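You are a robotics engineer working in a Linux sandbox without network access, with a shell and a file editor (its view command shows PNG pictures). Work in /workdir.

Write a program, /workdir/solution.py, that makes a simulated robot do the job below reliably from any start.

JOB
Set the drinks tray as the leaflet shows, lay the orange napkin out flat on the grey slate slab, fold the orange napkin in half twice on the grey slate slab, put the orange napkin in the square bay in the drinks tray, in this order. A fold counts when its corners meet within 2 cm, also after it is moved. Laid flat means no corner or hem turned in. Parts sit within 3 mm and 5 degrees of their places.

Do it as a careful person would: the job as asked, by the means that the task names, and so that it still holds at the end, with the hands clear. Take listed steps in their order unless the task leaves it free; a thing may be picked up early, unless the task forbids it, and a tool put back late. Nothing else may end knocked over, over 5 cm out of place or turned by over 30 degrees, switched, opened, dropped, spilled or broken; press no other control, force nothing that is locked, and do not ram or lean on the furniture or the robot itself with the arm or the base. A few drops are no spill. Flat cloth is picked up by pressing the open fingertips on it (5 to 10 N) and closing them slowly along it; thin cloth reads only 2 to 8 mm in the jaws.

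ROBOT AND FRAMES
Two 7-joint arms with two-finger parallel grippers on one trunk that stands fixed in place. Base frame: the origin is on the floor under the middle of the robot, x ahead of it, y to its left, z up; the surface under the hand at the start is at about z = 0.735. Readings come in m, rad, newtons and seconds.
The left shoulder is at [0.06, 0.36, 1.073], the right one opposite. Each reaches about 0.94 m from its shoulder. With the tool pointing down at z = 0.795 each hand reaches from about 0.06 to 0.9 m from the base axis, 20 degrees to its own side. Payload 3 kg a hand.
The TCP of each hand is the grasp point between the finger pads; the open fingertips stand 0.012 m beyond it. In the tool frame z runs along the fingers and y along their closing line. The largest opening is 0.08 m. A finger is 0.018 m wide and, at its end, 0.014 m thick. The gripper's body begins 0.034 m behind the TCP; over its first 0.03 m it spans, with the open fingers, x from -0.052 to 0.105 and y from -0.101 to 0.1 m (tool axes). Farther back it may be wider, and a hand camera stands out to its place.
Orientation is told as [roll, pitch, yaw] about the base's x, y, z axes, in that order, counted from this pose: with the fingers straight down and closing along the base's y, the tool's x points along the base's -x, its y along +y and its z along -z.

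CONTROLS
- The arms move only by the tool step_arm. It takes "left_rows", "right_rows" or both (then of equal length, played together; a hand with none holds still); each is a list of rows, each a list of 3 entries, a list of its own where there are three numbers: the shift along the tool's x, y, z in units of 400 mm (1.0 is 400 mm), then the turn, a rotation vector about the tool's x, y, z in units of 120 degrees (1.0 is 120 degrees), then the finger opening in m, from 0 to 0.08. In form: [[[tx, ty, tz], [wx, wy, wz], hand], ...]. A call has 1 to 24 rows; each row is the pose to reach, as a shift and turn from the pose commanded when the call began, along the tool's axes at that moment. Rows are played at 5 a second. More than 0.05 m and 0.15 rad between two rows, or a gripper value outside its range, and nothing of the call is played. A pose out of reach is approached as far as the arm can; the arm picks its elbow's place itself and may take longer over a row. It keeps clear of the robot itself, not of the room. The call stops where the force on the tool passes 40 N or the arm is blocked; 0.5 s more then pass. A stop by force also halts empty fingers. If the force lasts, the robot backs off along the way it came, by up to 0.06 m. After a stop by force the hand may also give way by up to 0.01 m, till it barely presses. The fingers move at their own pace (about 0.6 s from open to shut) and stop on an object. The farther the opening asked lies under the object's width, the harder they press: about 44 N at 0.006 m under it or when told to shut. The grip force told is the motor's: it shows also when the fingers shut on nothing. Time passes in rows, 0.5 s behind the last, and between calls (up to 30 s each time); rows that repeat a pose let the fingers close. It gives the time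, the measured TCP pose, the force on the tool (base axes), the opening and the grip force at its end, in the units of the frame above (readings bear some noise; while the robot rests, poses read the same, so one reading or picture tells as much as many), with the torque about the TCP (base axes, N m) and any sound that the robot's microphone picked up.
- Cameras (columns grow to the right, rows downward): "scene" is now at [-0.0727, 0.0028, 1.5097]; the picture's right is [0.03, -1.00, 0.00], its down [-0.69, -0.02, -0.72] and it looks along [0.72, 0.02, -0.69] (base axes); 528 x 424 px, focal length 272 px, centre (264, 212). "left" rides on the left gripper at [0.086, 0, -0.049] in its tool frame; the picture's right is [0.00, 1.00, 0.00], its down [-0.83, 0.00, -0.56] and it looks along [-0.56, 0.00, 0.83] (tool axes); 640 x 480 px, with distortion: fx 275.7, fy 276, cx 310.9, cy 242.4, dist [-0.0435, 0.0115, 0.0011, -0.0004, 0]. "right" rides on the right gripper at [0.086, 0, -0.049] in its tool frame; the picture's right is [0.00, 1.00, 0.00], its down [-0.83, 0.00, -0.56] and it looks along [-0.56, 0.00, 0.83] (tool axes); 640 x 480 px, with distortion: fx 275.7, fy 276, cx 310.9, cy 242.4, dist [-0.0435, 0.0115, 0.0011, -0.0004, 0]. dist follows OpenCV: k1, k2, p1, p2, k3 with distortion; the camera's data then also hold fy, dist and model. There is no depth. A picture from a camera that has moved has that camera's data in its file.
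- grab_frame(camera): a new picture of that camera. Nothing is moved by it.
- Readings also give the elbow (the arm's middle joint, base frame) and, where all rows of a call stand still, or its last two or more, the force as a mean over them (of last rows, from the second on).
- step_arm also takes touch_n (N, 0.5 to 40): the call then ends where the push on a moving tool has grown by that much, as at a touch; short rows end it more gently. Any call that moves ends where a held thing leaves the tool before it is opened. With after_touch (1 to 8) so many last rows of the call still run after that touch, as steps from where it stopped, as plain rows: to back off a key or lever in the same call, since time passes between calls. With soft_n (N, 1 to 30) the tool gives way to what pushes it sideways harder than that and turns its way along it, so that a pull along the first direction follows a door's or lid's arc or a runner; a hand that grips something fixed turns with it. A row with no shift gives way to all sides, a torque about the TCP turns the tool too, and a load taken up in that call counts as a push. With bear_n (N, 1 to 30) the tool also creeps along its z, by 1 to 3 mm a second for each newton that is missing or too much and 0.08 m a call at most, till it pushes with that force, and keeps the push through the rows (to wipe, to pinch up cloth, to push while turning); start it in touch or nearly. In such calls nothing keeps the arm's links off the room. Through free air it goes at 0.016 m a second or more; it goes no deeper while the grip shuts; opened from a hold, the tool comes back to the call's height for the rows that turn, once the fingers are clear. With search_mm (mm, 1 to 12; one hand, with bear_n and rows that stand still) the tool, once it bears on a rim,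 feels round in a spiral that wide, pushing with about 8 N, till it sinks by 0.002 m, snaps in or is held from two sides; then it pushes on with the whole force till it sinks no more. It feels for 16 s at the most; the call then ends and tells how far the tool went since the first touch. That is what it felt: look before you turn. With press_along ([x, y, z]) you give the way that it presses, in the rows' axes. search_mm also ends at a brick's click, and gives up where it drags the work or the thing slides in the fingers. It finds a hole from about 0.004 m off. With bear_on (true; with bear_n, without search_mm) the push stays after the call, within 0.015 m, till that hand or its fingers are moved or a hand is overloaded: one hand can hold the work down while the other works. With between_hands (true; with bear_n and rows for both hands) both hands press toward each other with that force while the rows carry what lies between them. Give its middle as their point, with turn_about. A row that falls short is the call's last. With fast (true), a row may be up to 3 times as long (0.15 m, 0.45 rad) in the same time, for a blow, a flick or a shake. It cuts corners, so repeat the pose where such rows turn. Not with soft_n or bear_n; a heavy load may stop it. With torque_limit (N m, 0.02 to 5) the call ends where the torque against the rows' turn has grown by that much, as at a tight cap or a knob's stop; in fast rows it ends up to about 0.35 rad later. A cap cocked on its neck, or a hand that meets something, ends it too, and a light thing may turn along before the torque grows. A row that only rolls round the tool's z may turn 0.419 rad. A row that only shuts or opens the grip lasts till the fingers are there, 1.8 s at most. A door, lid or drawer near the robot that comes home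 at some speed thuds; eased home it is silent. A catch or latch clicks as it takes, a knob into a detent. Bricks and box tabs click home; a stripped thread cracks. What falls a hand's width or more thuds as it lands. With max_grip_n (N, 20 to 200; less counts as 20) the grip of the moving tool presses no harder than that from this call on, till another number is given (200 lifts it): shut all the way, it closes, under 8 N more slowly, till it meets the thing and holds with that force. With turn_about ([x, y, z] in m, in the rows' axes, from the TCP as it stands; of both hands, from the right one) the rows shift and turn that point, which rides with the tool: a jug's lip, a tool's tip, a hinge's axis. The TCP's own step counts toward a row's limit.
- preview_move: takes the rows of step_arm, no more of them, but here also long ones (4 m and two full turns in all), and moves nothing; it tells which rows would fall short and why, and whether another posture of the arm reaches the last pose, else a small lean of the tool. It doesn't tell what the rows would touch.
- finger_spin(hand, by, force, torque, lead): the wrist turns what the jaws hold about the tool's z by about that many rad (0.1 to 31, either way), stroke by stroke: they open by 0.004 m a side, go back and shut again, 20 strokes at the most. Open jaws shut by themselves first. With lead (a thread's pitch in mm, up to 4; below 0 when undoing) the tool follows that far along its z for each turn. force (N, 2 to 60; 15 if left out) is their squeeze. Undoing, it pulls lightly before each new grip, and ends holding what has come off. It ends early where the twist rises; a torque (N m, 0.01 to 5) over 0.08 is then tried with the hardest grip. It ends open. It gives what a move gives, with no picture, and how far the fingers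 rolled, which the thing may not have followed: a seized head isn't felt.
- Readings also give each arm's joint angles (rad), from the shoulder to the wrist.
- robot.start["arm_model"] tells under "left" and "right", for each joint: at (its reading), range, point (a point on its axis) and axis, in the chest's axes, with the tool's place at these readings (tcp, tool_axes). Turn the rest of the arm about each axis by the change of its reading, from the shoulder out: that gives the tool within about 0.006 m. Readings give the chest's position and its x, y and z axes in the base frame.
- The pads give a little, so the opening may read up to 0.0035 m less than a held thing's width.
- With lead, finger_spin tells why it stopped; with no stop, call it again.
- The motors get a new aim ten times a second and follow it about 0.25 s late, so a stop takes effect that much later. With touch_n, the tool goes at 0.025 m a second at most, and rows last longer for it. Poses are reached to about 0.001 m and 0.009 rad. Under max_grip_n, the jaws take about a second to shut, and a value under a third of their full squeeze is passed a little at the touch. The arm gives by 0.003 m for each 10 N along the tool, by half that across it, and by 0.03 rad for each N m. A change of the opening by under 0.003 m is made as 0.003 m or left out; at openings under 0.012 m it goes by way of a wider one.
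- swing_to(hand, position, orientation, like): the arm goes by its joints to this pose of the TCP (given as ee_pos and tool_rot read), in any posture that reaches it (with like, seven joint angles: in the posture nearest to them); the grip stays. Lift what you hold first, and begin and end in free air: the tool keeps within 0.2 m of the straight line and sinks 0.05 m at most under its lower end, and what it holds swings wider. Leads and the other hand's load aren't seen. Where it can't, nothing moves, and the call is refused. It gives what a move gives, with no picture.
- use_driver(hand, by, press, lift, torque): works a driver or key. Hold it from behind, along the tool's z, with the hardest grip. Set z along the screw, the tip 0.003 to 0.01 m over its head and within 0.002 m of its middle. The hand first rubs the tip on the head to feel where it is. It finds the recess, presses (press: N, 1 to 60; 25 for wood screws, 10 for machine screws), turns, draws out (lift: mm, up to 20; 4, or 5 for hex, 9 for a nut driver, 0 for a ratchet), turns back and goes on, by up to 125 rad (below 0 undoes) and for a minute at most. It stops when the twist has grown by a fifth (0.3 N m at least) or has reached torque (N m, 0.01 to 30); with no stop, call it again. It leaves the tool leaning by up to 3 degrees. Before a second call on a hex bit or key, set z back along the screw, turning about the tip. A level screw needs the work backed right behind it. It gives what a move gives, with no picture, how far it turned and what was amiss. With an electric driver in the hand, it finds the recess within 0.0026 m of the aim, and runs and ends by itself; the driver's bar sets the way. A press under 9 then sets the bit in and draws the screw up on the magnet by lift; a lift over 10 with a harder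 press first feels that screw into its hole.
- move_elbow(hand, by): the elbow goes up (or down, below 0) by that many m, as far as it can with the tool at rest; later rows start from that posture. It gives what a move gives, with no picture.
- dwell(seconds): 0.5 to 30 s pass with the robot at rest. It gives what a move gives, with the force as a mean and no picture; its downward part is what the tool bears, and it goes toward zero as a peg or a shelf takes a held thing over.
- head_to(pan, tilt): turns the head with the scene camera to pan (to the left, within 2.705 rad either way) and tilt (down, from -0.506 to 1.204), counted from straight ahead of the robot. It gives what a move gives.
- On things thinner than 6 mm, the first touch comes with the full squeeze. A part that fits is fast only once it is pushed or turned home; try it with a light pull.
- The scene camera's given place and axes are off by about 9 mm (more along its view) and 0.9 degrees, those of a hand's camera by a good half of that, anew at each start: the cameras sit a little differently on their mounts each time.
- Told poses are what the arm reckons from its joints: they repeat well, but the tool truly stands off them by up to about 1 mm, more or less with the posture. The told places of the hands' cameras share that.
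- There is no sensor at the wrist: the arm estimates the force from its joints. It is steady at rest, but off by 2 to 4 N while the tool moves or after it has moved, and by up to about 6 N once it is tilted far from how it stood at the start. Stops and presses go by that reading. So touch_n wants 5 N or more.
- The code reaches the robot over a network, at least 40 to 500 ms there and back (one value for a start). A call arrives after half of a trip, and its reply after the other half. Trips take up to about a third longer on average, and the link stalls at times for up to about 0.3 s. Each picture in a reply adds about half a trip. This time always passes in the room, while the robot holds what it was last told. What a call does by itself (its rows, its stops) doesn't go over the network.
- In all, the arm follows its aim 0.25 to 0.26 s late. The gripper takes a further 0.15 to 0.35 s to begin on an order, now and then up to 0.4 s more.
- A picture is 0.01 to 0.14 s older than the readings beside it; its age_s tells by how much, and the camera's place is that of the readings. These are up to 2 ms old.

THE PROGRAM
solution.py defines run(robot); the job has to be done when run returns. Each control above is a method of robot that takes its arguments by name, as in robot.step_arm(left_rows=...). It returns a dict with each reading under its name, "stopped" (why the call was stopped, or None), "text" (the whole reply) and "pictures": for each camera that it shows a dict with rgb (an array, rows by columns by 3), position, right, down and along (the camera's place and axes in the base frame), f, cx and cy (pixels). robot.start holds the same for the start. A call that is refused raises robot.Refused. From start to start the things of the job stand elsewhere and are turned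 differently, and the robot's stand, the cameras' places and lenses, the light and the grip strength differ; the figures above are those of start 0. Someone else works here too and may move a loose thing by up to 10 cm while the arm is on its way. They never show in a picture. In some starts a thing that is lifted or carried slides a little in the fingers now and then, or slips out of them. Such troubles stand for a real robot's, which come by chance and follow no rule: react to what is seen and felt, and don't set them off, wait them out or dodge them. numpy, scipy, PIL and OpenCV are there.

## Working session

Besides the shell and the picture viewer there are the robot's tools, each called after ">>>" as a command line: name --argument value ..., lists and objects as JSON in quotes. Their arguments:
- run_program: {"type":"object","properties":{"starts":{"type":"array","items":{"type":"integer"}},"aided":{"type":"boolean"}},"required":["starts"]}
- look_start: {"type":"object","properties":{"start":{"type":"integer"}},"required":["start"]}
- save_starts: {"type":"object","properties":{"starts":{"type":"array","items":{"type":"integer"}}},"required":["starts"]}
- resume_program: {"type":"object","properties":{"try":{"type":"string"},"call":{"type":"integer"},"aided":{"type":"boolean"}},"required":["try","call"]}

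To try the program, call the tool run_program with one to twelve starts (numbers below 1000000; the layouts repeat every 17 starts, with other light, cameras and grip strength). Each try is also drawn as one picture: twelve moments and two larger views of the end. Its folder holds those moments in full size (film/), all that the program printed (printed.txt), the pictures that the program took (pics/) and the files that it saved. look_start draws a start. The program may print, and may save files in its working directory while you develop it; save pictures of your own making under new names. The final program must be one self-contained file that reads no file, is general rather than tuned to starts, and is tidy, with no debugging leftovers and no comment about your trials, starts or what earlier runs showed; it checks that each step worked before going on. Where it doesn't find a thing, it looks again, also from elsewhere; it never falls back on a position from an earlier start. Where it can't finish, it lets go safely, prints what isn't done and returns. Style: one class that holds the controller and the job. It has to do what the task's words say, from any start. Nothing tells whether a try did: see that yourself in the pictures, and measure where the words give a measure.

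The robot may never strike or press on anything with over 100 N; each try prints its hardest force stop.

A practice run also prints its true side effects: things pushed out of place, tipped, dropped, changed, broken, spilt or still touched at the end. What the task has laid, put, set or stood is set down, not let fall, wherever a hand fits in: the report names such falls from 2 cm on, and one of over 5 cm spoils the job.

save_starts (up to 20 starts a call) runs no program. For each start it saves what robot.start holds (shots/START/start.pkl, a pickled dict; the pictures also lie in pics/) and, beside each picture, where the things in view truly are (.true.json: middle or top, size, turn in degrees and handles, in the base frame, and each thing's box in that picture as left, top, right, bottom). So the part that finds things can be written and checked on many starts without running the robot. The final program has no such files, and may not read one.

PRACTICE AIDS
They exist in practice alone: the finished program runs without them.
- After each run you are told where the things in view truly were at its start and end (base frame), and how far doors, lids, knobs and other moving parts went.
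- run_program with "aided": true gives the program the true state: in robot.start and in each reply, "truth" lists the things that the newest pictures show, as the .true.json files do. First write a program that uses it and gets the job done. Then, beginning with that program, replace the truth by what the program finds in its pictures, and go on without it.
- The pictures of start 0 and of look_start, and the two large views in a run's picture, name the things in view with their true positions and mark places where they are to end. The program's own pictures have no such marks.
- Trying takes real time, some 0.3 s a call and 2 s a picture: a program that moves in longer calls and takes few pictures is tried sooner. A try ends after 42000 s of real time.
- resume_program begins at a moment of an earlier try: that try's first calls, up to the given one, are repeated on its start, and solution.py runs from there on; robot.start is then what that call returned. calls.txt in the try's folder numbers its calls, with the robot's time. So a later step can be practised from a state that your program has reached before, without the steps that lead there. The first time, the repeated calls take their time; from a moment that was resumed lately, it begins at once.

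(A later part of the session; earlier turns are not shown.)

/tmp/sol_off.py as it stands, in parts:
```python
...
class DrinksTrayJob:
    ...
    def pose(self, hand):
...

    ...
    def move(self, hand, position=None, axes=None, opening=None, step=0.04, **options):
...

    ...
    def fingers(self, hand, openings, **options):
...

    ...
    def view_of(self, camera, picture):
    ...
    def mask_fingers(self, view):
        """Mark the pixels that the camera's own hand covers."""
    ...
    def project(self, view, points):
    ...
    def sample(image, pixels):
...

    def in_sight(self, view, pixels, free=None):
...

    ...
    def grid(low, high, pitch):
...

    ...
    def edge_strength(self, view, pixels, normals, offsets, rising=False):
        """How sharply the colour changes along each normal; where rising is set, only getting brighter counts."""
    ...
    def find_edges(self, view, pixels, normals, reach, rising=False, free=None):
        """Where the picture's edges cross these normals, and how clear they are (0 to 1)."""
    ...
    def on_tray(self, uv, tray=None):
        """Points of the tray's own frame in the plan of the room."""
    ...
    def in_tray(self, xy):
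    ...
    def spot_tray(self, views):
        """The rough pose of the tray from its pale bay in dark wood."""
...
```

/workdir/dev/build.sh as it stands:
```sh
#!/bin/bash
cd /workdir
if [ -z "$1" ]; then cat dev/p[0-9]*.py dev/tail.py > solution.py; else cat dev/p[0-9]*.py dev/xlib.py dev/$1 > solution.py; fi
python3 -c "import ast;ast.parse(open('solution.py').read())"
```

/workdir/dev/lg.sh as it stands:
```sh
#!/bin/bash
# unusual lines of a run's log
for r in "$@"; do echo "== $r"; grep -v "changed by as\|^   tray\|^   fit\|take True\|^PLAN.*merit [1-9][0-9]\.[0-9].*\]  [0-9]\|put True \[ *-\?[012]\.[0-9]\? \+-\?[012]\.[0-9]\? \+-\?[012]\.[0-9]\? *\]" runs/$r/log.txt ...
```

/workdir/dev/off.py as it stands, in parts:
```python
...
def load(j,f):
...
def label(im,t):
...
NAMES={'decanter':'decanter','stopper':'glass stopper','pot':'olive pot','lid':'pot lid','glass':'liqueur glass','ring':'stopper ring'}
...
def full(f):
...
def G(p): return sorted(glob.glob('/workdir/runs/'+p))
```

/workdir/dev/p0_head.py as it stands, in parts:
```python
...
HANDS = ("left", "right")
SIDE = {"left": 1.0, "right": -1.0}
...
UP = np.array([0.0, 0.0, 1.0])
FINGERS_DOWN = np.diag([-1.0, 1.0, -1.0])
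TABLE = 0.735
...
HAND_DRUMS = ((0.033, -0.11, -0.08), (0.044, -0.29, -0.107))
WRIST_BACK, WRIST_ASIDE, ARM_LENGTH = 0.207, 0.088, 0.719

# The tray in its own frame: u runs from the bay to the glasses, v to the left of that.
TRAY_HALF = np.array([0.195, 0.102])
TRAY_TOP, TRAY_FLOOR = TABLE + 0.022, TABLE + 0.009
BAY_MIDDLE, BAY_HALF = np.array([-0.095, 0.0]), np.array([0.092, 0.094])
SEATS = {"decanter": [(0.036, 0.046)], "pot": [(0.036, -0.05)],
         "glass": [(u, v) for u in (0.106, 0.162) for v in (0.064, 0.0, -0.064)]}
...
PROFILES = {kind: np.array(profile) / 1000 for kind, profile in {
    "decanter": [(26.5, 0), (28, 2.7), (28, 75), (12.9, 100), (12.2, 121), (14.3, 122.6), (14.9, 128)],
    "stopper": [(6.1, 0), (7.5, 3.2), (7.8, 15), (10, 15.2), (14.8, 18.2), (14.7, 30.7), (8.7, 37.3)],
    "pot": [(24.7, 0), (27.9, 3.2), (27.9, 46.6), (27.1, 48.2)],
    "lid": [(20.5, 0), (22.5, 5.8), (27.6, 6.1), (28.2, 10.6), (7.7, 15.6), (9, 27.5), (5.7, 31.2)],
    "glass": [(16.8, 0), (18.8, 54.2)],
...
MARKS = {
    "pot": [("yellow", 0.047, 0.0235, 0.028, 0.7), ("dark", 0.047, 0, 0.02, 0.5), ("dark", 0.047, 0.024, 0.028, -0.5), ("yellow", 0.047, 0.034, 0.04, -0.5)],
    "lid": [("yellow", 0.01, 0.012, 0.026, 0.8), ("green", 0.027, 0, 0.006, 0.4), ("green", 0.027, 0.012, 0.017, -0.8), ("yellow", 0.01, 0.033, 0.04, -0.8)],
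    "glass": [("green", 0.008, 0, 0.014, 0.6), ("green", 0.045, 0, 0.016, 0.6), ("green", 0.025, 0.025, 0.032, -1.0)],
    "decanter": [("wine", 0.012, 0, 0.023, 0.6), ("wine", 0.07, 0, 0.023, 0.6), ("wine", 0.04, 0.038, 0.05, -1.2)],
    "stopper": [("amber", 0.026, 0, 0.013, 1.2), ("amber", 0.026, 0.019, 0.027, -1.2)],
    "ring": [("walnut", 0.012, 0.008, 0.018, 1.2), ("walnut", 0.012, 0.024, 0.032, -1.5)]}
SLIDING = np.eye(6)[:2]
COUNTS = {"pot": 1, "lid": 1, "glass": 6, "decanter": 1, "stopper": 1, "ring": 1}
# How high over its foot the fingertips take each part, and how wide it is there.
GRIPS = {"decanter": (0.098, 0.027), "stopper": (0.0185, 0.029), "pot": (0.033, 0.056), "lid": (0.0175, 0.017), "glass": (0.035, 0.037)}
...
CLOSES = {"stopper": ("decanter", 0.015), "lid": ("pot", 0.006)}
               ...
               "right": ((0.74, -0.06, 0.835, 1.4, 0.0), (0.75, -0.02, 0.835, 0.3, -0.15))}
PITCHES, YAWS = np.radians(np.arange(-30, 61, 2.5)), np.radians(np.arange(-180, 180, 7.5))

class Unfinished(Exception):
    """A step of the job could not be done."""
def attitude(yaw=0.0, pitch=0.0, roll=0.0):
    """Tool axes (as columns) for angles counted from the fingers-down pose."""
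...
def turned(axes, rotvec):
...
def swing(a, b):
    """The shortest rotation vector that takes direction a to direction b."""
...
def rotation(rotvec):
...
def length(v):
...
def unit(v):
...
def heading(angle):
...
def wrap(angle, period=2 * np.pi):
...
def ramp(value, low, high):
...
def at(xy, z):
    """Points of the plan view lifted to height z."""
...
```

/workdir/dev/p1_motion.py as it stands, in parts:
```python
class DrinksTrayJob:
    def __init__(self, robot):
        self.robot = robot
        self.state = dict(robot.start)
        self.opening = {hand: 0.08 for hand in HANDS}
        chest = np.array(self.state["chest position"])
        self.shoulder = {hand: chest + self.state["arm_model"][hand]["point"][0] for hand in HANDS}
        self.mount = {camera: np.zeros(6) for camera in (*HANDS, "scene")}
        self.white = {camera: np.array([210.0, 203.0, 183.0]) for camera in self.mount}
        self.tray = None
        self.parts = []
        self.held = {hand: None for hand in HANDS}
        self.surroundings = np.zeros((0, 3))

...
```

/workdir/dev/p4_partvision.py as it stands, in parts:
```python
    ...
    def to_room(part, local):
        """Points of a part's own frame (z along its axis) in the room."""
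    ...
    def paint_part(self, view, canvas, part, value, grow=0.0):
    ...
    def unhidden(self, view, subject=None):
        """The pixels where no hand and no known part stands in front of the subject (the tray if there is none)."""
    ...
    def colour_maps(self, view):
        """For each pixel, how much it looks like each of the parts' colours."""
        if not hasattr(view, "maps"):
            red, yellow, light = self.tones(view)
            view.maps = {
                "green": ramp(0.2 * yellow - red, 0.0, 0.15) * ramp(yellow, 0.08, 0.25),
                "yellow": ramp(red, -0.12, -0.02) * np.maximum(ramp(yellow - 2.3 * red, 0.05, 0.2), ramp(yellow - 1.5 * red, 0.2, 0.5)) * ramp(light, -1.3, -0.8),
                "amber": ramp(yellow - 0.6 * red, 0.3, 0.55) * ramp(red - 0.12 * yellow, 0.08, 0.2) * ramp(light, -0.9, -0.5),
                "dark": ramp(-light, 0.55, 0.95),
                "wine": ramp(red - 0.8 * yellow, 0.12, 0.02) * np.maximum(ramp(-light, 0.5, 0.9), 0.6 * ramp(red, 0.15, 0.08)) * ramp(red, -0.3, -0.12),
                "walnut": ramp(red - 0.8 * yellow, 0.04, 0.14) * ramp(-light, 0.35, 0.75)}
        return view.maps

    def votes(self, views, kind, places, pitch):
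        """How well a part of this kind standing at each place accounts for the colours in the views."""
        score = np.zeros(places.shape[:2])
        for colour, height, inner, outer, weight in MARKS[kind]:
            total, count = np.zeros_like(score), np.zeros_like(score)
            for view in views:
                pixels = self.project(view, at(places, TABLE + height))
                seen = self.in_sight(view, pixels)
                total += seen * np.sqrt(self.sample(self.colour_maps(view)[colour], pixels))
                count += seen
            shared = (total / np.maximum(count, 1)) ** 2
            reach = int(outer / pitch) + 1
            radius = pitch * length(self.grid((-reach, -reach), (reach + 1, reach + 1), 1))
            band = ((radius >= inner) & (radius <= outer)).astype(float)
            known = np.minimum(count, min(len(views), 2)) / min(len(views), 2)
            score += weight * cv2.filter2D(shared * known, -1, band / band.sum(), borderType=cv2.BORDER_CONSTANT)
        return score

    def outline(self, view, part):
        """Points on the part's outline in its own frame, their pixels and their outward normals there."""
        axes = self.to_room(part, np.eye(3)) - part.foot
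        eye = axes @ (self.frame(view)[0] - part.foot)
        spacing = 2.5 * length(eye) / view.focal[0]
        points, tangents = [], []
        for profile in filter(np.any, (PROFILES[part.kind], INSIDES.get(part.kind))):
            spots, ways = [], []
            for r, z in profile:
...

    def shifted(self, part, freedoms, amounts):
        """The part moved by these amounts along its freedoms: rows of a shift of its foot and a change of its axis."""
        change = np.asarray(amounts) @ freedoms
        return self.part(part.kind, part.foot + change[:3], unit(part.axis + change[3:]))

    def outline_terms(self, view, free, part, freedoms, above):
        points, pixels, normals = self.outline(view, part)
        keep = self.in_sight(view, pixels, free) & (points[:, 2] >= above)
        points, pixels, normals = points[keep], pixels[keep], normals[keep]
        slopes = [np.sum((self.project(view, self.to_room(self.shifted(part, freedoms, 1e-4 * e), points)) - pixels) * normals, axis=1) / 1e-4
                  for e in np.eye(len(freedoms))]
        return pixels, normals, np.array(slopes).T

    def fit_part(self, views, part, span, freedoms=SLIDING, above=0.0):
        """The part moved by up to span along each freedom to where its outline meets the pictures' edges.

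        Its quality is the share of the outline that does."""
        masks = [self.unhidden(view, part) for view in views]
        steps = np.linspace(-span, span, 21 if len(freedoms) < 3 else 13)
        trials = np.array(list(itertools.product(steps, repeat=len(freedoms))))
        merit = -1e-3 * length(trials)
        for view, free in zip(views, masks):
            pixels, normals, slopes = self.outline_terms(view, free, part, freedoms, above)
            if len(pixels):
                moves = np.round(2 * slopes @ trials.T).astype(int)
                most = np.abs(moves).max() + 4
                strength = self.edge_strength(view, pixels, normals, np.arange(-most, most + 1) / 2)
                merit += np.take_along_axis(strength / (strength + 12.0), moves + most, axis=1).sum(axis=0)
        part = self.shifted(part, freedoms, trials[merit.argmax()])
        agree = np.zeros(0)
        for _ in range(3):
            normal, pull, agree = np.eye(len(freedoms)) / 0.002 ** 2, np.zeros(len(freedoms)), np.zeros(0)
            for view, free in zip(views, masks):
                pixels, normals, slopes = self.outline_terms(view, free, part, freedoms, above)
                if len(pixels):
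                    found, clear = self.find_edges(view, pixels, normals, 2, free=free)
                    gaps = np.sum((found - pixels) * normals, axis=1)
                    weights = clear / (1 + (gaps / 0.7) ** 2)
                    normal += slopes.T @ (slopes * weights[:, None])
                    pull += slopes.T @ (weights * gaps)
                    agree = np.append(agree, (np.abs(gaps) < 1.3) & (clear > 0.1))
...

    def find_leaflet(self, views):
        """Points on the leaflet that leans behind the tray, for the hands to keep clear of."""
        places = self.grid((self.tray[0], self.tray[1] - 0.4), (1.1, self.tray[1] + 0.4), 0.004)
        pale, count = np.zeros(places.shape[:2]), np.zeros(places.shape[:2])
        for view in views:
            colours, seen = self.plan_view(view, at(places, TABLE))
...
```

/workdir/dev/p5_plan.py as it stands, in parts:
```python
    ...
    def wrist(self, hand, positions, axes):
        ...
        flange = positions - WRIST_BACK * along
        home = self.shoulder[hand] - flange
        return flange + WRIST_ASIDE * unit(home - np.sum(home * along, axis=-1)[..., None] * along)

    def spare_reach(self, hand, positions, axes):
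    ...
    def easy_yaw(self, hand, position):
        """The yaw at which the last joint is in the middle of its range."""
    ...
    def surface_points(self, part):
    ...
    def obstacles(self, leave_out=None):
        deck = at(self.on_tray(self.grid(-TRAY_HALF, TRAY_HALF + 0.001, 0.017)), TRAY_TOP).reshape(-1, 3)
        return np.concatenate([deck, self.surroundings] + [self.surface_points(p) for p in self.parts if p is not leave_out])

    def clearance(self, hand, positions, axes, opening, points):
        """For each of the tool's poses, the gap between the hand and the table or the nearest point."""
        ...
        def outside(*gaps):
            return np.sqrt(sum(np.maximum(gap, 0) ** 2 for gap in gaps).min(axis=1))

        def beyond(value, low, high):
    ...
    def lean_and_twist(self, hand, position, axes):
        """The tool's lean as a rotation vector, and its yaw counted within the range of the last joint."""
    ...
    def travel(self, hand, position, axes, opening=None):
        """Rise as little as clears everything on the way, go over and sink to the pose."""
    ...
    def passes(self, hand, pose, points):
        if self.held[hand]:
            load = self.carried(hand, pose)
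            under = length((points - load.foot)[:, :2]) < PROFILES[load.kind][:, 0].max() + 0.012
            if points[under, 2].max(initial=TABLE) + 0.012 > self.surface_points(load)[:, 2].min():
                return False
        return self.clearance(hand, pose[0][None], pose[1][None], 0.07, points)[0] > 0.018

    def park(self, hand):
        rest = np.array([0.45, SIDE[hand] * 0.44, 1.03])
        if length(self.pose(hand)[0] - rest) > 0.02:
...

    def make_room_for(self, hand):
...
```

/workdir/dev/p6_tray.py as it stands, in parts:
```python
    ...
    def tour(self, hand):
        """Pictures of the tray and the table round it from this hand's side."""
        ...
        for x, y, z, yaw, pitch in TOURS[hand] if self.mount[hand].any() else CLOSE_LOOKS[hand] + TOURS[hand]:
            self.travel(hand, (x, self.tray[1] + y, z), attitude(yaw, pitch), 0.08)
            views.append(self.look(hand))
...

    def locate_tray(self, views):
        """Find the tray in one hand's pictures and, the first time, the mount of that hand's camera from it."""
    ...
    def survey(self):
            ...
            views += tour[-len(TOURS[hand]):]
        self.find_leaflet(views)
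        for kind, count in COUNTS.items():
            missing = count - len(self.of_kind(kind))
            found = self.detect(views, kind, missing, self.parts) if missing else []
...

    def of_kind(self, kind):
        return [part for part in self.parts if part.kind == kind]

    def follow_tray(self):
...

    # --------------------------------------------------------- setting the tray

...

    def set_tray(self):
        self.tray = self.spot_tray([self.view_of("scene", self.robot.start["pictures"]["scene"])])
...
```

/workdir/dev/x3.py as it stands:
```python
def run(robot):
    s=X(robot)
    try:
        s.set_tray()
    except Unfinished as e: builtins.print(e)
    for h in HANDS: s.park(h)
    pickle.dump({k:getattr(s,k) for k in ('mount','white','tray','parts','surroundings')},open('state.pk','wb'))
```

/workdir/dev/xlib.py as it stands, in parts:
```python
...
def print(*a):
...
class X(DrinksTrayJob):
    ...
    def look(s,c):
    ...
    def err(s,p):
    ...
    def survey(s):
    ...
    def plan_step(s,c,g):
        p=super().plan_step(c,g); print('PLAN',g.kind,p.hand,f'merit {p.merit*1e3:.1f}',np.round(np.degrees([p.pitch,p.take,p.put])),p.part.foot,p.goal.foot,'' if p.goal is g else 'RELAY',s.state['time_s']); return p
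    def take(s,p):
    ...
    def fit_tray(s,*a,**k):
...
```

```bash
cd /workdir; python3 - <<'E'
p=open('dev/p0_head.py').read()
p=p.replace("PITCHES, YAWS = np.radians(np.arange(-30, 61, 2.5)), np.radians(np.arange(-180, 180, 7.5))","PITCHES, YAWS = np.radians(np.arange(-140, 141, 2.5)), np.radians(np.arange(-180, 180, 7.5))")
p=p.replace('''SLIDING = np.eye(6)[:2]
''','''# What shows of each part however it lies: a colour, and the height and radius of a ball full of it.
BLOBS = {"pot": ("yellow", 0.022, 0.022), "lid": ("yellow", 0.008, 0.018), "glass": ("green", 0.027, 0.015),
         "decanter": ("wine", 0.043, 0.024), "stopper": ("amber", 0.024, 0.011)}
# The ways a fallen part may point: tilt from upright and step between headings, in degrees.
TUMBLES = ((0, 360), (22, 40), (45, 24), (68, 15), (90, 6), (112, 20), (137, 24), (179, 360))
# Freedoms of a fit are rows of a shift of the part's foot and a change of its axis.
SLIDING, FLOATING = np.eye(6)[:2], np.eye(6)[:3]
''')
p=p.replace("WRIST_BACK, WRIST_ASIDE, ARM_LENGTH = 0.207, 0.088, 0.719\n","WRIST_BACK, WRIST_ASIDE, ARM_LENGTH = 0.207, 0.088, 0.719\nEYE, GAZE = np.array([0.086, 0.0, -0.049]), np.array([-0.56, 0.0, 0.83])\n")
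open('dev/p0_head.py','w').write(p)

p=open('dev/p4_partvision.py').read()
a=p.index("    def votes("); b=p.index("    def outline(")
p=p[:a]+'''    def votes(self, views, marks, places):
        """How well these marks round each place account for the colours in the views."""
        score, pitch = np.zeros(places.shape[:2]), length(places[0, 1] - places[0, 0])
        for colour, height, inner, outer, weight in marks:
            total, count = np.zeros_like(score), np.zeros_like(score)
            for view in views:
                pixels = self.project(view, at(places, TABLE + height))
                seen = self.in_sight(view, pixels)
                total += seen * np.sqrt(self.sample(self.colour_maps(view)[colour], pixels))
                count += seen
            shared = (total / np.maximum(count, 1)) ** 2
            reach = int(outer / pitch) + 1
            radius = pitch * length(self.grid((-reach, -reach), (reach + 1, reach + 1), 1))
            band = ((radius >= inner) & (radius <= outer)).astype(float)
            known = np.minimum(count, min(len(views), 2)) / min(len(views), 2)
            score += weight * cv2.filter2D(shared * known, -1, band / band.sum(), borderType=cv2.BORDER_CONSTANT)
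        return score

'''+p[b:]
a=p.index("    def shifted("); b=p.index("    def find_leaflet(")
p=p[:a]+'''    def shifted(self, part, freedoms, amounts):
        change = np.asarray(amounts) @ freedoms
        return self.part(part.kind, part.foot + change[:3], unit(part.axis + change[3:]))

    @staticmethod
    def middle(part):
        return part.foot + part.axis * PROFILES[part.kind][-1, 1] / 2

    @staticmethod
    def pivoting(part, centre, about):
        """The freedom to turn about a line, scaled to the way made 4 cm from it."""
        return np.append(np.cross(about, part.foot - centre), np.cross(about, part.axis)) / 0.04

    def outline_terms(self, view, free, part, freedoms, above):
        points, pixels, normals = self.outline(view, part)
        keep = self.in_sight(view, pixels, free) & (points[:, 2] >= above)
        points, pixels, normals = points[keep], pixels[keep], normals[keep]
        nudged = [self.project(view, self.to_room(self.shifted(part, freedoms, 1e-4 * e), points)) for e in np.eye(len(freedoms))]
        return pixels, normals, np.sum((nudged - pixels) * normals, axis=-1).T / 1e-4

    def shift_onto_edges(self, views, masks, part, span, freedoms, above=0.0):
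        """The best of a grid of moves by up to span along each freedom."""
        steps = np.linspace(-span, span, 21 if len(freedoms) < 3 else 13)
        trials = np.array(list(itertools.product(steps, repeat=len(freedoms))))
        merit, count = -1e-3 * length(trials), 20
        for view, free in zip(views, masks):
            pixels, normals, slopes = self.outline_terms(view, free, part, freedoms, above)
            if len(pixels):
                moves = np.round(2 * slopes @ trials.T).astype(int)
                most = np.abs(moves).max() + 4
                strength = self.edge_strength(view, pixels, normals, np.arange(-most, most + 1) / 2)
                strength = ndimage.maximum_filter1d(strength, 1 + int(2 * np.median(length(slopes)) * (steps[1] - steps[0])), axis=1)
                merit += np.take_along_axis(strength / (strength + 12.0), moves + most, axis=1).sum(axis=0)
                count += len(pixels)
        part = self.shifted(part, freedoms, trials[merit.argmax()])
        part.quality = merit.max() / count
        return part

    def snap_to_edges(self, views, masks, part, reach, freedoms, above=0.0):
        """One least-squares step toward the edges within reach; the quality is the share of the outline on an edge."""
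        normal, pull, agree = np.eye(len(freedoms)) / 0.002 ** 2, np.zeros(len(freedoms)), np.zeros(0)
        for view, free in zip(views, masks):
            pixels, normals, slopes = self.outline_terms(view, free, part, freedoms, above)
            if len(pixels):
                found, clear = self.find_edges(view, pixels, normals, reach, free=free)
                gaps = np.sum((found - pixels) * normals, axis=1)
                weights = clear / (1 + (gaps / (0.35 * reach)) ** 2)
                normal += slopes.T @ (slopes * weights[:, None])
                pull += slopes.T @ (weights * gaps)
                agree = np.append(agree, (np.abs(gaps) < 1.3) & (clear > 0.1))
        part = self.shifted(part, freedoms, np.linalg.solve(normal, pull))
        part.quality = agree.sum() / max(len(agree), 20)
        return part

    def fit_part(self, views, part, span, freedoms=SLIDING, above=0.0):
        """The part moved by up to span along each freedom to where its outline meets the pictures' edges."""
        masks = [self.unhidden(view, part) for view in views]
        part = self.shift_onto_edges(views, masks, part, span, freedoms, above)
        for reach in (4, 2, 2, 2) if len(freedoms) > 2 and span > 0.004 else (2, 2, 2):
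            part = self.snap_to_edges(views, masks, part, reach, freedoms, above)
        return part

    def fit_tumbled(self, views, kind, centre):
        """The part that best fits the pictures with its blob near this point, whichever way it points."""
        colour, height, radius = BLOBS[kind]
        masks = [self.unhidden(view, self.part(kind, centre)) for view in views]
        axes = np.concatenate([at(np.sin(tilt) * heading(np.arange(0, 6.28, step)), np.cos(tilt)) for tilt, step in np.radians(TUMBLES)])
        rough = [self.shift_onto_edges(views, masks, self.part(kind, centre - height * axis, axis), 0.006 + radius / 3, FLOATING) for axis in axes]
        fits = []
        for part in sorted(rough, key=lambda part: -part.quality)[:20]:
            for reach in (6, 4, 4, 3, 2, 2, 2):
                tilts = [self.pivoting(part, self.middle(part), about) for about in rotation(swing(UP, part.axis)).T[:2]]
                part = self.snap_to_edges(views, masks, part, reach, np.vstack([FLOATING, tilts]))
            blob = part.foot + height * part.axis + 0.8 * radius * axes
            part.vote = np.mean([self.sample(self.colour_maps(view)[colour], self.project(view, blob)) for view in views])
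            fits.append(part)
        return max(fits, key=lambda part: part.quality + 0.2 * part.vote)

    def search_area(self):
        return self.grid((0.46, self.tray[1] - 0.56), (1.08, self.tray[1] + 0.42), 0.003)

    def detect(self, views, kind, count):
        """Up to count parts of this kind that stand on the table, away from the known ones."""
        places = self.search_area()
        score = self.votes(views, MARKS[kind], places)
        score[np.all(np.abs(self.in_tray(places)) < TRAY_HALF + 0.008, axis=-1)] = 0
        radius = PROFILES[kind][:, 0].max()
        for other in self.parts:
            if {kind, other.kind} != {"stopper", "ring"}:
                score[length(places - other.foot[:2]) < radius + PROFILES[other.kind][:, 0].max() - 0.006] = 0
        found = []
        while len(found) < count + 2 and score.max() > 0.2:
            best = np.unravel_index(score.argmax(), score.shape)
            part = self.fit_part(views, self.part(kind, at(places[best], TABLE)), 0.007)
            part.vote = score[best]
            found.append(part)
            score[length(places - places[best]) < 1.7 * radius] = 0
        found = [part for part in found if part.quality > 0.6 and part.vote > 0.4]
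        return sorted(found, key=lambda part: -part.vote * part.quality)[:count]

    def blobs(self, views, kind, count):
        """The likeliest points for a part of this kind in any pose, away from the known parts."""
        colour, _, radius = BLOBS[kind]
        places, heights = self.search_area(), radius + np.array([0.003, 0.014, 0.025])
        far = PROFILES[kind].max() / 2 + 0.018
        score = np.array([self.votes(views, [(colour, z, 0, radius, 1.0), (colour, z, far, far + 0.01, -1.0)], places) for z in heights])
        for point in self.surroundings[self.surroundings[:, 2] <= TABLE]:
            score[:, (places[..., 0] > point[0]) & (np.abs(places[..., 1] - point[1]) < 0.01)] = 0
        for other in self.parts:
            score[:, length(places - self.middle(other)[:2]) < PROFILES[other.kind][:, 0].max() + (0.012 if other.kind != "ring" else -1)] = 0
        found = []
        while len(found) < count and score.max() > 0.1:
            level, *best = np.unravel_index(score.argmax(), score.shape)
            found.append(at(places[tuple(best)], TABLE + heights[level]))
            score[:, length(places - found[-1][:2]) < far] = 0
        return found

'''+p[b:]
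open('dev/p4_partvision.py','w').write(p)

p=open('dev/p5_plan.py').read()
p=p.replace("home = self.shoulder[hand] - flange","home = at(self.shoulder[hand] - flange, 0.0)")
p=p.replace('''        deck = at(self.on_tray(self.grid(-TRAY_HALF, TRAY_HALF + 0.001, 0.017)), TRAY_TOP).reshape(-1, 3)
''','''        deck = self.grid(-TRAY_HALF, TRAY_HALF + 0.002, 0.017)
        deck = at(self.on_tray(deck[np.any(np.abs(deck - BAY_MIDDLE) > BAY_HALF - 0.002, axis=-1)]), TRAY_TOP)
''')
p=p.replace('''            return np.sqrt(sum(np.maximum(gap, 0) ** 2 for gap in gaps).min(axis=1))
''','''            depth = np.minimum(np.max(gaps, axis=0).min(axis=1), 0)
            return np.sqrt(sum(np.maximum(gap, 0) ** 2 for gap in gaps).min(axis=1)) + depth
''')
a=p.index("            load = self.carried(hand, pose)"); b=p.index("                return False\n        return self.clearance")
p=p[:a]+'''            load = self.surface_points(self.carried(hand, pose))
            centre = load.mean(axis=0)
            under = length((points - centre)[:, :2]) < length((load - centre)[:, :2]).max() + 0.015
            if points[under, 2].max(initial=TABLE) + 0.012 > load[:, 2].min():
'''+p[b:]
p=p.replace("rest = np.array([0.45, SIDE[hand] * 0.44, 1.03])","rest = np.array([0.38, SIDE[hand] * 0.56, 1.03])")
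p=p.rstrip('\n')+'''

    def inspect(self, point, count=3, distance=0.25):
        """Pictures of a point from sides as different as one hand can get to."""
        hand = "left" if point[1] > 0.03 else "right"
        pitches, yaws = (angles.ravel() for angles in np.meshgrid([0.9, 0.6, 0.3, 0.1, -0.1], YAWS[::2]))
        axes = Rotation.from_euler("yz", np.c_[pitches, yaws]).as_matrix() @ FINGERS_DOWN
        positions, gazes = point - axes @ (EYE + distance * GAZE), axes @ GAZE
        twist = np.abs(self.lean_and_twist(hand, positions, axes)[1] - self.easy_yaw(hand, positions))
        room = self.clearance(hand, positions, axes, 0.08, self.obstacles())
        merit = np.minimum(20 * self.spare_reach(hand, positions, axes), 0) - 10 * (twist > 2.7) - 10 * (room < 0.02) - 0.02 * twist
        self.make_room_for(hand)
        views, apart = [], 2.0 - gazes[:, 2]
        for _ in range(count):
            best = np.argmax(merit + apart)
            apart = np.minimum(apart, length(gazes - gazes[best]))
            self.travel(hand, positions[best], axes[best], 0.08)
            views.append(self.look(hand))
        return views

'''
open('dev/p5_plan.py','w').write(p)

p=open('dev/p6_tray.py').read()
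a=p.index("        for kind, count in COUNTS.items():"); b=p.index("    def of_kind")
p=p[:a]+'''        for kind in COUNTS:
            if self.missing(kind):
                self.parts += self.detect(views, kind, self.missing(kind))
        for kind in BLOBS:
            for point in self.blobs(views, kind, self.missing(kind) + 2) if self.missing(kind) else ():
                part = self.fit_tumbled(self.inspect(point), kind, point)
                if part.quality > 0.5 and part.vote > 0.25 and all(length(self.middle(part) - self.middle(other)) > 0.02 for other in self.of_kind(kind)):
                    self.parts.append(part)
                if not self.missing(kind):
                    break

    def missing(self, kind):
        return COUNTS[kind] - len(self.of_kind(kind))

'''+p[b:]
a=p.index("    # --------------------------------------------------------- setting the tray"); b=p.index("    def set_tray")
p=p[:a]+'''    # ---------------------------------------------------------- choosing grips

    @staticmethod
    def grip_poses(part, pitches, yaws):
        """The tool's poses for grips on the part with these angles to its axis."""
        pitches, yaws = (angles.ravel() for angles in np.meshgrid(pitches, yaws, indexing="ij"))
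        slant = np.minimum(np.abs(pitches), 1.3)
        heights = GRIPS[part.kind][0] + 0.012 * np.cos(slant) + 0.009 * np.sin(slant)
        axes = rotation(swing(UP, part.axis)) @ Rotation.from_euler("yz", np.c_[pitches, yaws]).as_matrix() @ FINGERS_DOWN
        short = 0.004 * ramp(slant, 0.4, 0.7)
        return part.foot + (heights - short * np.cos(slant))[:, None] * part.axis - short[:, None] * axes[..., 2], axes

    def grip_costs(self, hand, part, spread):
        """For each pitch and yaw, how cramped and awkward a grip on the part is."""
        positions, axes = self.grip_poses(part, PITCHES, YAWS)
        opening = GRIPS[part.kind][1] + spread
        lean, twist = self.lean_and_twist(hand, positions, axes)
        twist = np.abs(twist - self.easy_yaw(hand, positions))
        spare = np.minimum(self.spare_reach(hand, positions, axes), self.spare_reach(hand, positions + 0.06 * UP, axes))
        tips = positions[:, 2] - np.abs(axes[:, 2]) @ [0.009, opening / 2 + 0.014, 0.012]
        possible = (spare > 0.003) & (spare < 0.5) & (twist < 2.7) & (length(lean) < 1.15)
        possible &= (tips > self.surface_points(part)[:, 2].min() + 0.001) & (SIDE[hand] * positions[:, 1] > -0.24)
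        costs = np.full(len(positions), np.inf)
        if possible.any():
            room = self.clearance(hand, positions[possible], axes[possible], opening, self.obstacles(part))
            grazing_view = ramp((axes @ GAZE)[:, 2], -0.8, -0.45)
            awkward = 0.8 * length(lean) ** 2 + 0.5 * grazing_view + 0.4 * ramp(spare, 0.02, 0.0) + 0.3 * ramp(twist, 2.3, 2.7) + 0.02 * twist
            costs[possible] = 8 * np.exp(-room / 0.005) + awkward[possible]
        return costs.reshape(len(PITCHES), len(YAWS))

    def plan_move(self, part, goal, known):
        """The cheapest hand, pitch and yaws to take the part and put it at the goal."""
        plans = []
        for hand in HANDS:
            for end in (part, goal):
                if (hand, id(end)) not in known:
                    known[hand, id(end)] = self.grip_costs(hand, end, 0.016 if end.seat is None else 0.008)
            wheeling = 0.2 * np.abs(np.sin(PITCHES))[:, None, None] * wrap(YAWS[:, None] - YAWS) ** 2 * (part.axis @ goal.axis > 0.99)
            total = known[hand, id(part)][:, :, None] + known[hand, id(goal)][:, None, :] + wheeling
            pitch, take, put = np.unravel_index(total.argmin(), total.shape)
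            plans.append(SimpleNamespace(cost=1.0 + total.min(), hand=hand, part=part, goal=goal, pitch=PITCHES[pitch], take=YAWS[take], put=YAWS[put]))
        return min(plans, key=lambda plan: plan.cost)

    def halfway_spots(self, part, margin):
        """Free places in front of the tray and in its bay where the part can be put down, the roomiest first."""
        places = self.grid((0.55, self.tray[1] - 0.2), (0.82, 0.14), 0.01).reshape(-1, 2)
        inside = self.in_tray(places)
        in_bay = np.all(np.abs(inside - BAY_MIDDLE) < BAY_HALF - margin, axis=1)
        others = np.concatenate([self.surface_points(other)[:, :2] for other in self.parts if other is not part])
        room = length(places[:, None] - others).min(axis=1)
        score = np.where((room > margin) & (in_bay | (np.abs(inside[:, 1]) > TRAY_HALF[1] + margin)), np.minimum(room, margin + 0.03), -1.0)
        score -= 0.05 * length(places - [0.6, 0.0])
        spots = []
        while score.max() > 0 and len(spots) < 3:
            best = score.argmax()
            spots.append(at(places[best], TRAY_FLOOR if in_bay[best] else TABLE))
            score[length(places - places[best]) < 0.08] = -1.0
        return spots

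    def plan_step(self, candidates, goal):
        """The move to the goal or, where new grips on the way are easier, the first move of that way."""
        known = {}
        direct = min((self.plan_move(part, goal, known) for part in candidates), key=lambda plan: (plan.cost, -plan.part.axis[2]))
        part, ways = direct.part, [(direct.cost, direct)]
        if direct.cost > 3.5:
            radius, height = PROFILES[part.kind].max(axis=0)
            standing = [self.part(part.kind, spot) for spot in self.halfway_spots(part, 0.04)]
            lying = [self.part(part.kind, spot + radius * UP - axis * height / 2, axis)
                     for spot in (self.halfway_spots(part, max(0.04, height / 2 + 0.01)) if part.axis[2] < 0.8 else ())
                     for axis in at(heading(YAWS[::6]), 0.0)]
            everything, self.parts = self.parts, [other for other in self.parts if other is not part]
            onward = [(0.0, goal)]
            for stops in (standing, lying):
                onward += [(min(rest + self.plan_move(stop, then, known).cost for rest, then in onward), stop) for stop in stops]
            ways = [(rest + plan.cost, plan) for rest, stop in onward for plan in [self.plan_move(part, stop, known)]]
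            self.parts = everything
        cost, plan = min(ways, key=lambda way: way[0])
        if cost > 60:
            raise Unfinished(f"the hands cannot get at the {goal.kind}")
        return plan

    # --------------------------------------------------------- setting the tray

    def carried(self, hand, pose=None):
        """The held part as it is in the room when the tool has this pose."""
        position, axes = pose or self.pose(hand)
        held = self.held[hand]
        return self.part(held.kind, position + axes @ held.foot, axes @ held.axis)

    def note_held(self, hand, part):
        position, axes = self.pose(hand)
        self.held[hand] = self.part(part.kind, (part.foot - position) @ axes, part.axis @ axes)

    def see_again(self, hand, part, span):
        """Correct a loose part's place from a new picture; False if it is not there."""
        upright = part.axis[2] > 0.95
        freedoms = SLIDING if upright else np.vstack([SLIDING, self.pivoting(part, self.middle(part), UP)])
        hidden = PROFILES["ring"][-1, 1] if part.kind == "stopper" and upright else 0.0
        seen = self.fit_part([self.look(hand)], part, span, freedoms, hidden)
        if seen.quality > 0.45:
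            part.foot, part.axis = seen.foot, seen.axis
        return seen.quality > 0.45

    def take(self, plan):
        """Grip the part; False if it is not there."""
        hand, part, width = plan.hand, plan.part, GRIPS[plan.part.kind][1]

        def grip():
            return [pose[0] for pose in self.grip_poses(part, plan.pitch, plan.take)]

        self.make_room_for(hand)
        above = self.surface_points(part)[:, 2].max() + 0.03
        if self.travel(hand, at(grip()[0], above), grip()[1], width + 0.016) or not self.see_again(hand, part, 0.007):
            return False
        self.move(hand, at(grip()[0], above), grip()[1])
        self.move(hand, *grip(), step=0.005, touch_n=7)
        if self.pose(hand)[0][2] > grip()[0][2] + 0.004 or not self.see_again(hand, part, 0.004):
            return False
        self.move(hand, *grip())
        self.fingers(hand, [width + 0.008, width + 0.002, width - 0.004, 0.0])
        if abs(self.width(hand) - width) > 0.007:
            self.fingers(hand, [width + 0.016])
            return False
        self.parts = [other for other in self.parts if other is not part]
        self.see_again(hand, part, 0.003)
        self.note_held(hand, part)
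        return True

    def holds(self, hand):
        return self.width(hand) > GRIPS[self.held[hand].kind][1] / 2

    def check_held(self, view, hidden=0.0):
        """Follow the held part if it has clearly slid or turned between the pads."""
        part, (position, axes) = self.carried(view.camera), view.tool
        freedoms = np.vstack([axes.T[::2] @ FLOATING, self.pivoting(part, position, axes[:, 1])])
        still = self.fit_part([view], part, 0.0005, axes.T[1:2] @ FLOATING, hidden)
        moved = max((self.fit_part([view], part, span, freedoms, hidden) for span in (0.003, 0.007, 0.012)), key=lambda fit: fit.quality)
        if moved.quality > max(0.55, still.quality + 0.2):
            self.note_held(view.camera, moved)

    def pose_for(self, hand, goal, axes):
        """The tool's pose near these axes that brings the held part to the goal."""
        held = self.held[hand]
        axes = rotation(swing(axes @ held.axis, goal.axis)) @ axes
        return goal.foot - axes @ held.foot, axes

    def aim_at_seat(self, view, goal):
        """Correct the goal from a picture taken over it; False if the tray is not where it was."""
        self.paint_part(view, view.free, self.carried(view.camera), 0, 0.003)
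        before = self.tray
        if self.fit_tray([view], (6, 3, 2))[0] < 0.4:
            self.tray = before
            return False
        self.follow_tray()
        goal.foot[:2] = self.on_tray(goal.seat)
        return True

    def put(self, plan):
        """Set the held part down at the plan's goal; False if it is lost or does not go in."""
        hand, goal = plan.hand, plan.goal
        depth = CLOSES[goal.kind][1] if goal.kind in CLOSES else TRAY_TOP - TRAY_FLOOR
        axes = self.grip_poses(goal, plan.pitch, plan.put)[1][0]
        for reach in (4, 6, 9):
            position, axes = self.pose_for(hand, goal, axes)
            self.travel(hand, position + (depth + 0.02) * UP, axes)
            if not self.holds(hand):
                return False
            view = self.look(hand)
            self.check_held(view)
            if goal.seat is not None and not self.aim_at_seat(view, goal):
                self.locate_tray(self.tour(hand))
                goal.foot[:2] = self.on_tray(goal.seat)
                self.travel(hand, self.pose_for(hand, goal, axes)[0] + (depth + 0.02) * UP, axes)
            position, axes = self.pose_for(hand, goal, axes)
            self.move(hand, position + (depth + 0.005) * UP, axes, step=0.01)
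            self.move(hand, position + (depth + 0.003) * UP, axes)
            self.move(hand, position - 0.006 * UP, axes, step=0.003, touch_n=6)
            if self.holds(hand) and goal.seat is not None and self.pose(hand)[0][2] > position[2] + 0.0015:
                self.fingers(hand, [0.0] * 3, bear_n=8, search_mm=reach, press_along=(-UP @ axes).tolist())
                self.check_held(self.look(hand), depth)
            if not self.holds(hand):
                return False
            if self.middle(self.carried(hand))[2] < self.middle(goal)[2] + min(0.005, depth / 2):
                self.let_go(hand, goal)
                return True
        return False

    def let_go(self, hand, part):
        self.fingers(hand, [GRIPS[part.kind][1] + 0.008] * 2)
        self.held[hand] = None
        self.parts.append(part)
        self.move(hand, self.pose(hand)[0] + 0.04 * UP, step=0.02)

    def sits_well(self, views, part):
        depth = CLOSES[part.kind][1] if part.kind in CLOSES else TRAY_TOP - TRAY_FLOOR
        level, free = (self.fit_part(views, part, span, freedoms, depth + 0.001) for span, freedoms in ((0.0015, SLIDING), (0.004, FLOATING)))
        return level.quality > max(0.4, free.quality - 0.15) and length(level.foot - part.foot) < 0.0028

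    def confirm(self, plan):
        """See that a part just let go sits in its place, pressing a closure home if it stands proud."""
        hand, part = plan.hand, plan.goal
        if self.sits_well([self.look(hand)], part):
            return True
        if part.kind in CLOSES:
            axes = self.pose(hand)[1]
            top = part.foot + PROFILES[part.kind][-1, 1] * UP - 0.012 * axes[:, 2]
            self.move(hand, top + 0.025 * UP, axes, 0.0)
            self.move(hand, top - 0.01 * UP, step=0.003, touch_n=15)
            self.move(hand, top + 0.03 * UP, step=0.02)
        views = self.inspect(self.middle(part), 2)
        self.fit_tray(views)
        self.follow_tray()
        return self.sits_well(views, part)

    def seat_part(self, kind, seat):
        """Bring a part of this kind to its seat, finding it anew whenever it is moved or lost."""
        for _ in range(10):
            goal = self.part(kind, at(self.on_tray(seat), TRAY_FLOOR), seat=seat)
            if kind in CLOSES:
                base, depth = CLOSES[kind]
                goal.foot[2] += PROFILES[base][-1, 1] - depth
            candidates = [part for part in self.of_kind(kind) if part.seat is None]
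            for part in candidates:
                if length(part.foot - goal.foot) < 0.003 and part.axis[2] > 0.995:
                    part.foot, part.axis, part.seat = goal.foot, UP, seat
                    return
            plan = self.plan_step(candidates, goal) if candidates else None
            if plan and self.take(plan):
                if self.put(plan):
                    if plan.goal is not goal:
                        continue
                    if self.confirm(plan):
                        return
                    goal.seat = None
                elif self.holds(plan.hand):
                    plan.goal, plan.put = plan.part, plan.take
                    if not self.put(plan) and self.holds(plan.hand):
                        raise Unfinished(f"the {kind} cannot be set down")
                self.held[plan.hand] = None
            self.survey()
        raise Unfinished(f"a {kind} is not in its place")

'''+p[b:]
p=p.replace("self.travel(hand, (x, self.tray[1] + y, z), attitude(yaw, pitch), 0.08)","self.travel(hand, (x, self.tray[1] + y, z + 0.08 * bool(self.held[hand])), attitude(yaw, pitch), None if self.held[hand] else 0.08)")
open('dev/p6_tray.py','w').write(p)
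p=open('dev/xlib.py').read()
p=p.replace("f'merit {p.merit*1e3:.1f}'","f'cost {p.cost:.1f}'").replace("'' if p.goal is g else 'RELAY'","'' if p.goal is g else f'RELAY {p.goal.axis}'")
p+='''    def fit_tumbled(s,v,k,c):
        t=time.time(); r=super().fit_tumbled(v,k,c); T=[t for t in s.state.get('truth') or [] if t['name'].endswith(s.NAMES[k])]
        T=min(T,key=lambda t:length(t['centre']-c),default={})
        print('TUMBLED',s.n,k,c,r.axis,f'q {r.quality:.2f} v {r.vote:.2f}',s.err(r),'tilt',round(np.degrees(np.arccos(r.axis[2]))),T.get('tilt'),round(time.time()-t)); return r
    def sits_well(s,v,p):
        r=super().sits_well(v,p)
        if not r or len(v)>1: print('SITS',s.n,p.kind,r,s.err(p))
        return r
    def check_held(s,v,*a):
        h=s.held[v.camera]; super().check_held(v,*a)
        if s.held[v.camera] is not h: print('SLID',s.n,h.kind,(s.held[v.camera].foot-h.foot)*1e3,s.err(s.carried(v.camera)))
'''
open('dev/xlib.py','w').write(p)
E
sed -i 's/\^PLAN\.\*merit \[1-9\]\[0-9\]\\\.\[0-9\]/^PLAN.*cost [0-3]\\.[0-9]/' dev/lg.sh; cat dev/lg.sh | tail -1 | cut -c1-200
cat > dev/x4.py <<'E'
def run(robot):
    s=X(robot)
    s.tray = s.spot_tray([s.view_of("scene", robot.start["pictures"]["scene"])]); s.survey()
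    for kind in ('glass','pot','lid','stopper','decanter'):
        part=s.of_kind(kind)[0]
        plan=s.plan_move(part,part,{})
        if s.take(plan):
            h=plan.hand; p,a=s.pose(h)
            s.move(h,p+0.05*UP)
            s.move(h,p+0.05*UP-[0,0.0,0],turned(a,[0,0.75 if kind!='decanter' else 0.45,0]))
            s.fingers(h,[0.08]*3); s.held[h]=None; s.move(h,at(p,0.97))
    s.survey()
    try:
        for closure, (kind, _) in CLOSES.items():
            s.seat_part(kind, SEATS[kind][0]); s.seat_part(closure, SEATS[kind][0])
        for seat in sorted(SEATS["glass"], key=lambda seat: seat[0] / 2 - s.on_tray(seat)[0]): s.seat_part("glass", seat)
    except Unfinished as e: builtins.print(e)
    for h in HANDS: s.park(h)
E
dev/build.sh x3.py
cat > /tmp/u.py <<'E'
exec(open('/workdir/dev/off.py').read())
import time
for r in G('008_*')+G('008_start7'):
    fs=sorted(glob.glob(r+'/*.pkl')); j,_=full(fs[-1]); j.parts=[]
    first='done' not in globals() or r not in done; done=globals().get('done',[])+[r]
    vs=[]
    M=j.mount
    for f in (fs[2:7]+fs[9:15] if first else fs[-11:]):
        v=load(j,f); j.mount=M; j.mask_fingers(v); vs.append(v)
    j.find_leaflet(vs); o=r[-8:]
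    for k in COUNTS:
        F=j.detect(vs,k,COUNTS[k]); j.parts+=F; o+=f" {k[:3]}{len(F)} v{min([p.vote for p in F]+[9]):.2f} q{min([p.quality for p in F]+[9]):.2f}"
    print(o)
t=time.time();B=j.blobs(vs,'decanter',3);print(B,time.time()-t)
p=j.fit_tumbled([vs[6],vs[9],vs[10]],'decanter',B[0]); print(p,j.middle(p),time.time()-t)
j.parts.append(p); goal=j.part('decanter',at(j.on_tray(SEATS['decanter'][0]),TRAY_FLOOR),seat=SEATS['decanter'][0]); print(j.plan_step([p],goal),time.time()-t)
E
python3 /tmp/u.py
```

```text
for r in "$@"; do echo "== $r"; grep -v "changed by as\|^   tray\|^   fit\|take True\|^PLAN.*cost [0-3]\.[0-9].*\]  [0-9]\|put True \[ *-\?[012]\.[0-9]\? \+-\?[012]\.[0-9]\? \+-\?[012]\.[0-9]\? *\]" r
_start12 pot1 v0.86 q0.94 lid1 v1.00 q0.84 gla6 v0.95 q0.67 dec1 v0.62 q0.68 sto1 v0.87 q0.76 rin0 v9.00 q9.00
_start14 pot1 v0.67 q0.94 lid1 v0.78 q0.85 gla6 v0.90 q0.72 dec1 v0.77 q0.63 sto1 v0.73 q0.77 rin1 v0.66 q0.88
8_start2 pot1 v0.76 q0.96 lid1 v0.79 q0.82 gla6 v0.88 q0.73 dec1 v0.83 q0.74 sto1 v0.87 q0.96 rin1 v0.64 q0.98
8_start5 pot1 v0.75 q0.95 lid1 v0.72 q0.88 gla6 v0.74 q0.74 dec1 v0.72 q0.69 sto1 v0.82 q0.93 rin1 v0.69 q0.92
8_start7 pot1 v0.75 q0.92 lid1 v0.86 q0.87 gla6 v0.80 q0.69 dec1 v0.76 q0.74 sto1 v0.87 q0.93 rin0 v9.00 q9.00
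8_start9 pot1 v0.78 q0.93 lid1 v0.76 q0.80 gla6 v1.01 q0.61 dec1 v0.65 q0.71 sto1 v0.61 q0.86 rin1 v0.73 q0.91
8_start7 pot1 v0.73 q0.93 lid1 v0.84 q0.88 gla6 v0.75 q0.70 dec0 v9.00 q9.00 sto1 v0.77 q0.97 rin0 v9.00 q9.00
[array([ 0.871 , -0.4223,  0.762 ]), array([0.586 , 0.1597, 0.762 ]), array([0.607 , 0.3037, 0.773 ])] 0.44945430755615234
namespace(kind='decanter', foot=array([ 0.8328, -0.4215,  0.7649]), axis=array([ 0.9963, -0.0844, -0.0154]), seat=None, quality=np.float64(0.7676950998185118), vote=np.float32(0.81272656)) [ 0.8965 -0.4269  0.7639] 7.052351951599121
namespace(cost=np.float64(2.096602319467093), hand='right', part=namespace(kind='decanter', foot=array([ 0.8328, -0.4215,  0.7649]), axis=array([ 0.9963, -0.0844, -0.0154]), seat=None, quality=np.float64(0.7676950998185118), vote=np.float32(0.81272656)), goal=namespace(kind='decanter', foot=array([0.614 , 0.1397, 0.763 ]), axis=array([-1., -0.,  0.]), seat=None), pitch=np.float64(2.2252947962927703), take=np.float64(-3.141592653589793), put=np.float64(0.0)) 11.667294025421143
```

```bash
cd /workdir; python3 - <<'E'
p=open('dev/p4_partvision.py').read()
p=p.replace('''                "dark": ramp(-light, 0.55, 0.95),
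''','''                "dark": ramp(-light, 0.55, 0.95),
                "orange": np.maximum(ramp(red, 0.5, 0.62), ramp(red - yellow, 0.18, 0.3)) * ramp(light, -0.7, -0.45),
''')
p=p.replace("self.surroundings","self.leaflet").replace("part.quality > 0.6 and part.vote > 0.4","part.quality > 0.55 and part.vote > 0.45")
p+='''    def find_heap(self, views):
        """Points over the crumpled napkin, for the hands to keep clear of."""
        places = self.grid((0.51, self.tray[1]), (0.95, self.tray[1] + 0.65), 0.01)
        labels, _ = ndimage.label(self.votes(views, [("orange", 0.008, 0, 0.005, 1.0)], places) > 0.4)
        if labels.any():
            self.heap = at(places[labels == 1 + np.bincount(labels.ravel())[1:].argmax()], TABLE + 0.04)

'''
open('dev/p4_partvision.py','w').write(p)
p=open('dev/p1_motion.py').read()
p=p.replace("self.surroundings = np.zeros((0, 3))","self.leaflet = self.heap = np.zeros((0, 3))")
open('dev/p1_motion.py','w').write(p)
p=open('dev/p5_plan.py').read()
p=p.replace("[deck, self.surroundings]","[deck, self.leaflet, self.heap]")
open('dev/p5_plan.py','w').write(p)
p=open('dev/p6_tray.py').read()
p=p.replace("        self.find_leaflet(views)\n","        self.find_leaflet(views)\n        self.find_heap(views)\n")
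p=p.replace("others = np.concatenate([self.surface_points(other)[:, :2] for other in self.parts if other is not part])","others = np.concatenate([self.heap] + [self.surface_points(other) for other in self.parts if other is not part])[:, :2]")
p=p.replace('''                onward += [(min(rest + self.plan_move(stop, then, known).cost for rest, then in onward), stop) for stop in stops]
''','''                may_roll = [stop.axis[2] < 0.5 and stop.foot[2] < TRAY_FLOOR + radius - 0.001 for stop in stops]
                onward += [(2 * risk + min(rest + self.plan_move(stop, then, known).cost for rest, then in onward), stop)
                           for risk, stop in zip(may_roll, stops)]
''')
open('dev/p6_tray.py','w').write(p)
E
sed -i "s/'surroundings'/'leaflet','heap'/" dev/x3.py; dev/build.sh x4.py
```

```text
(no output)
```

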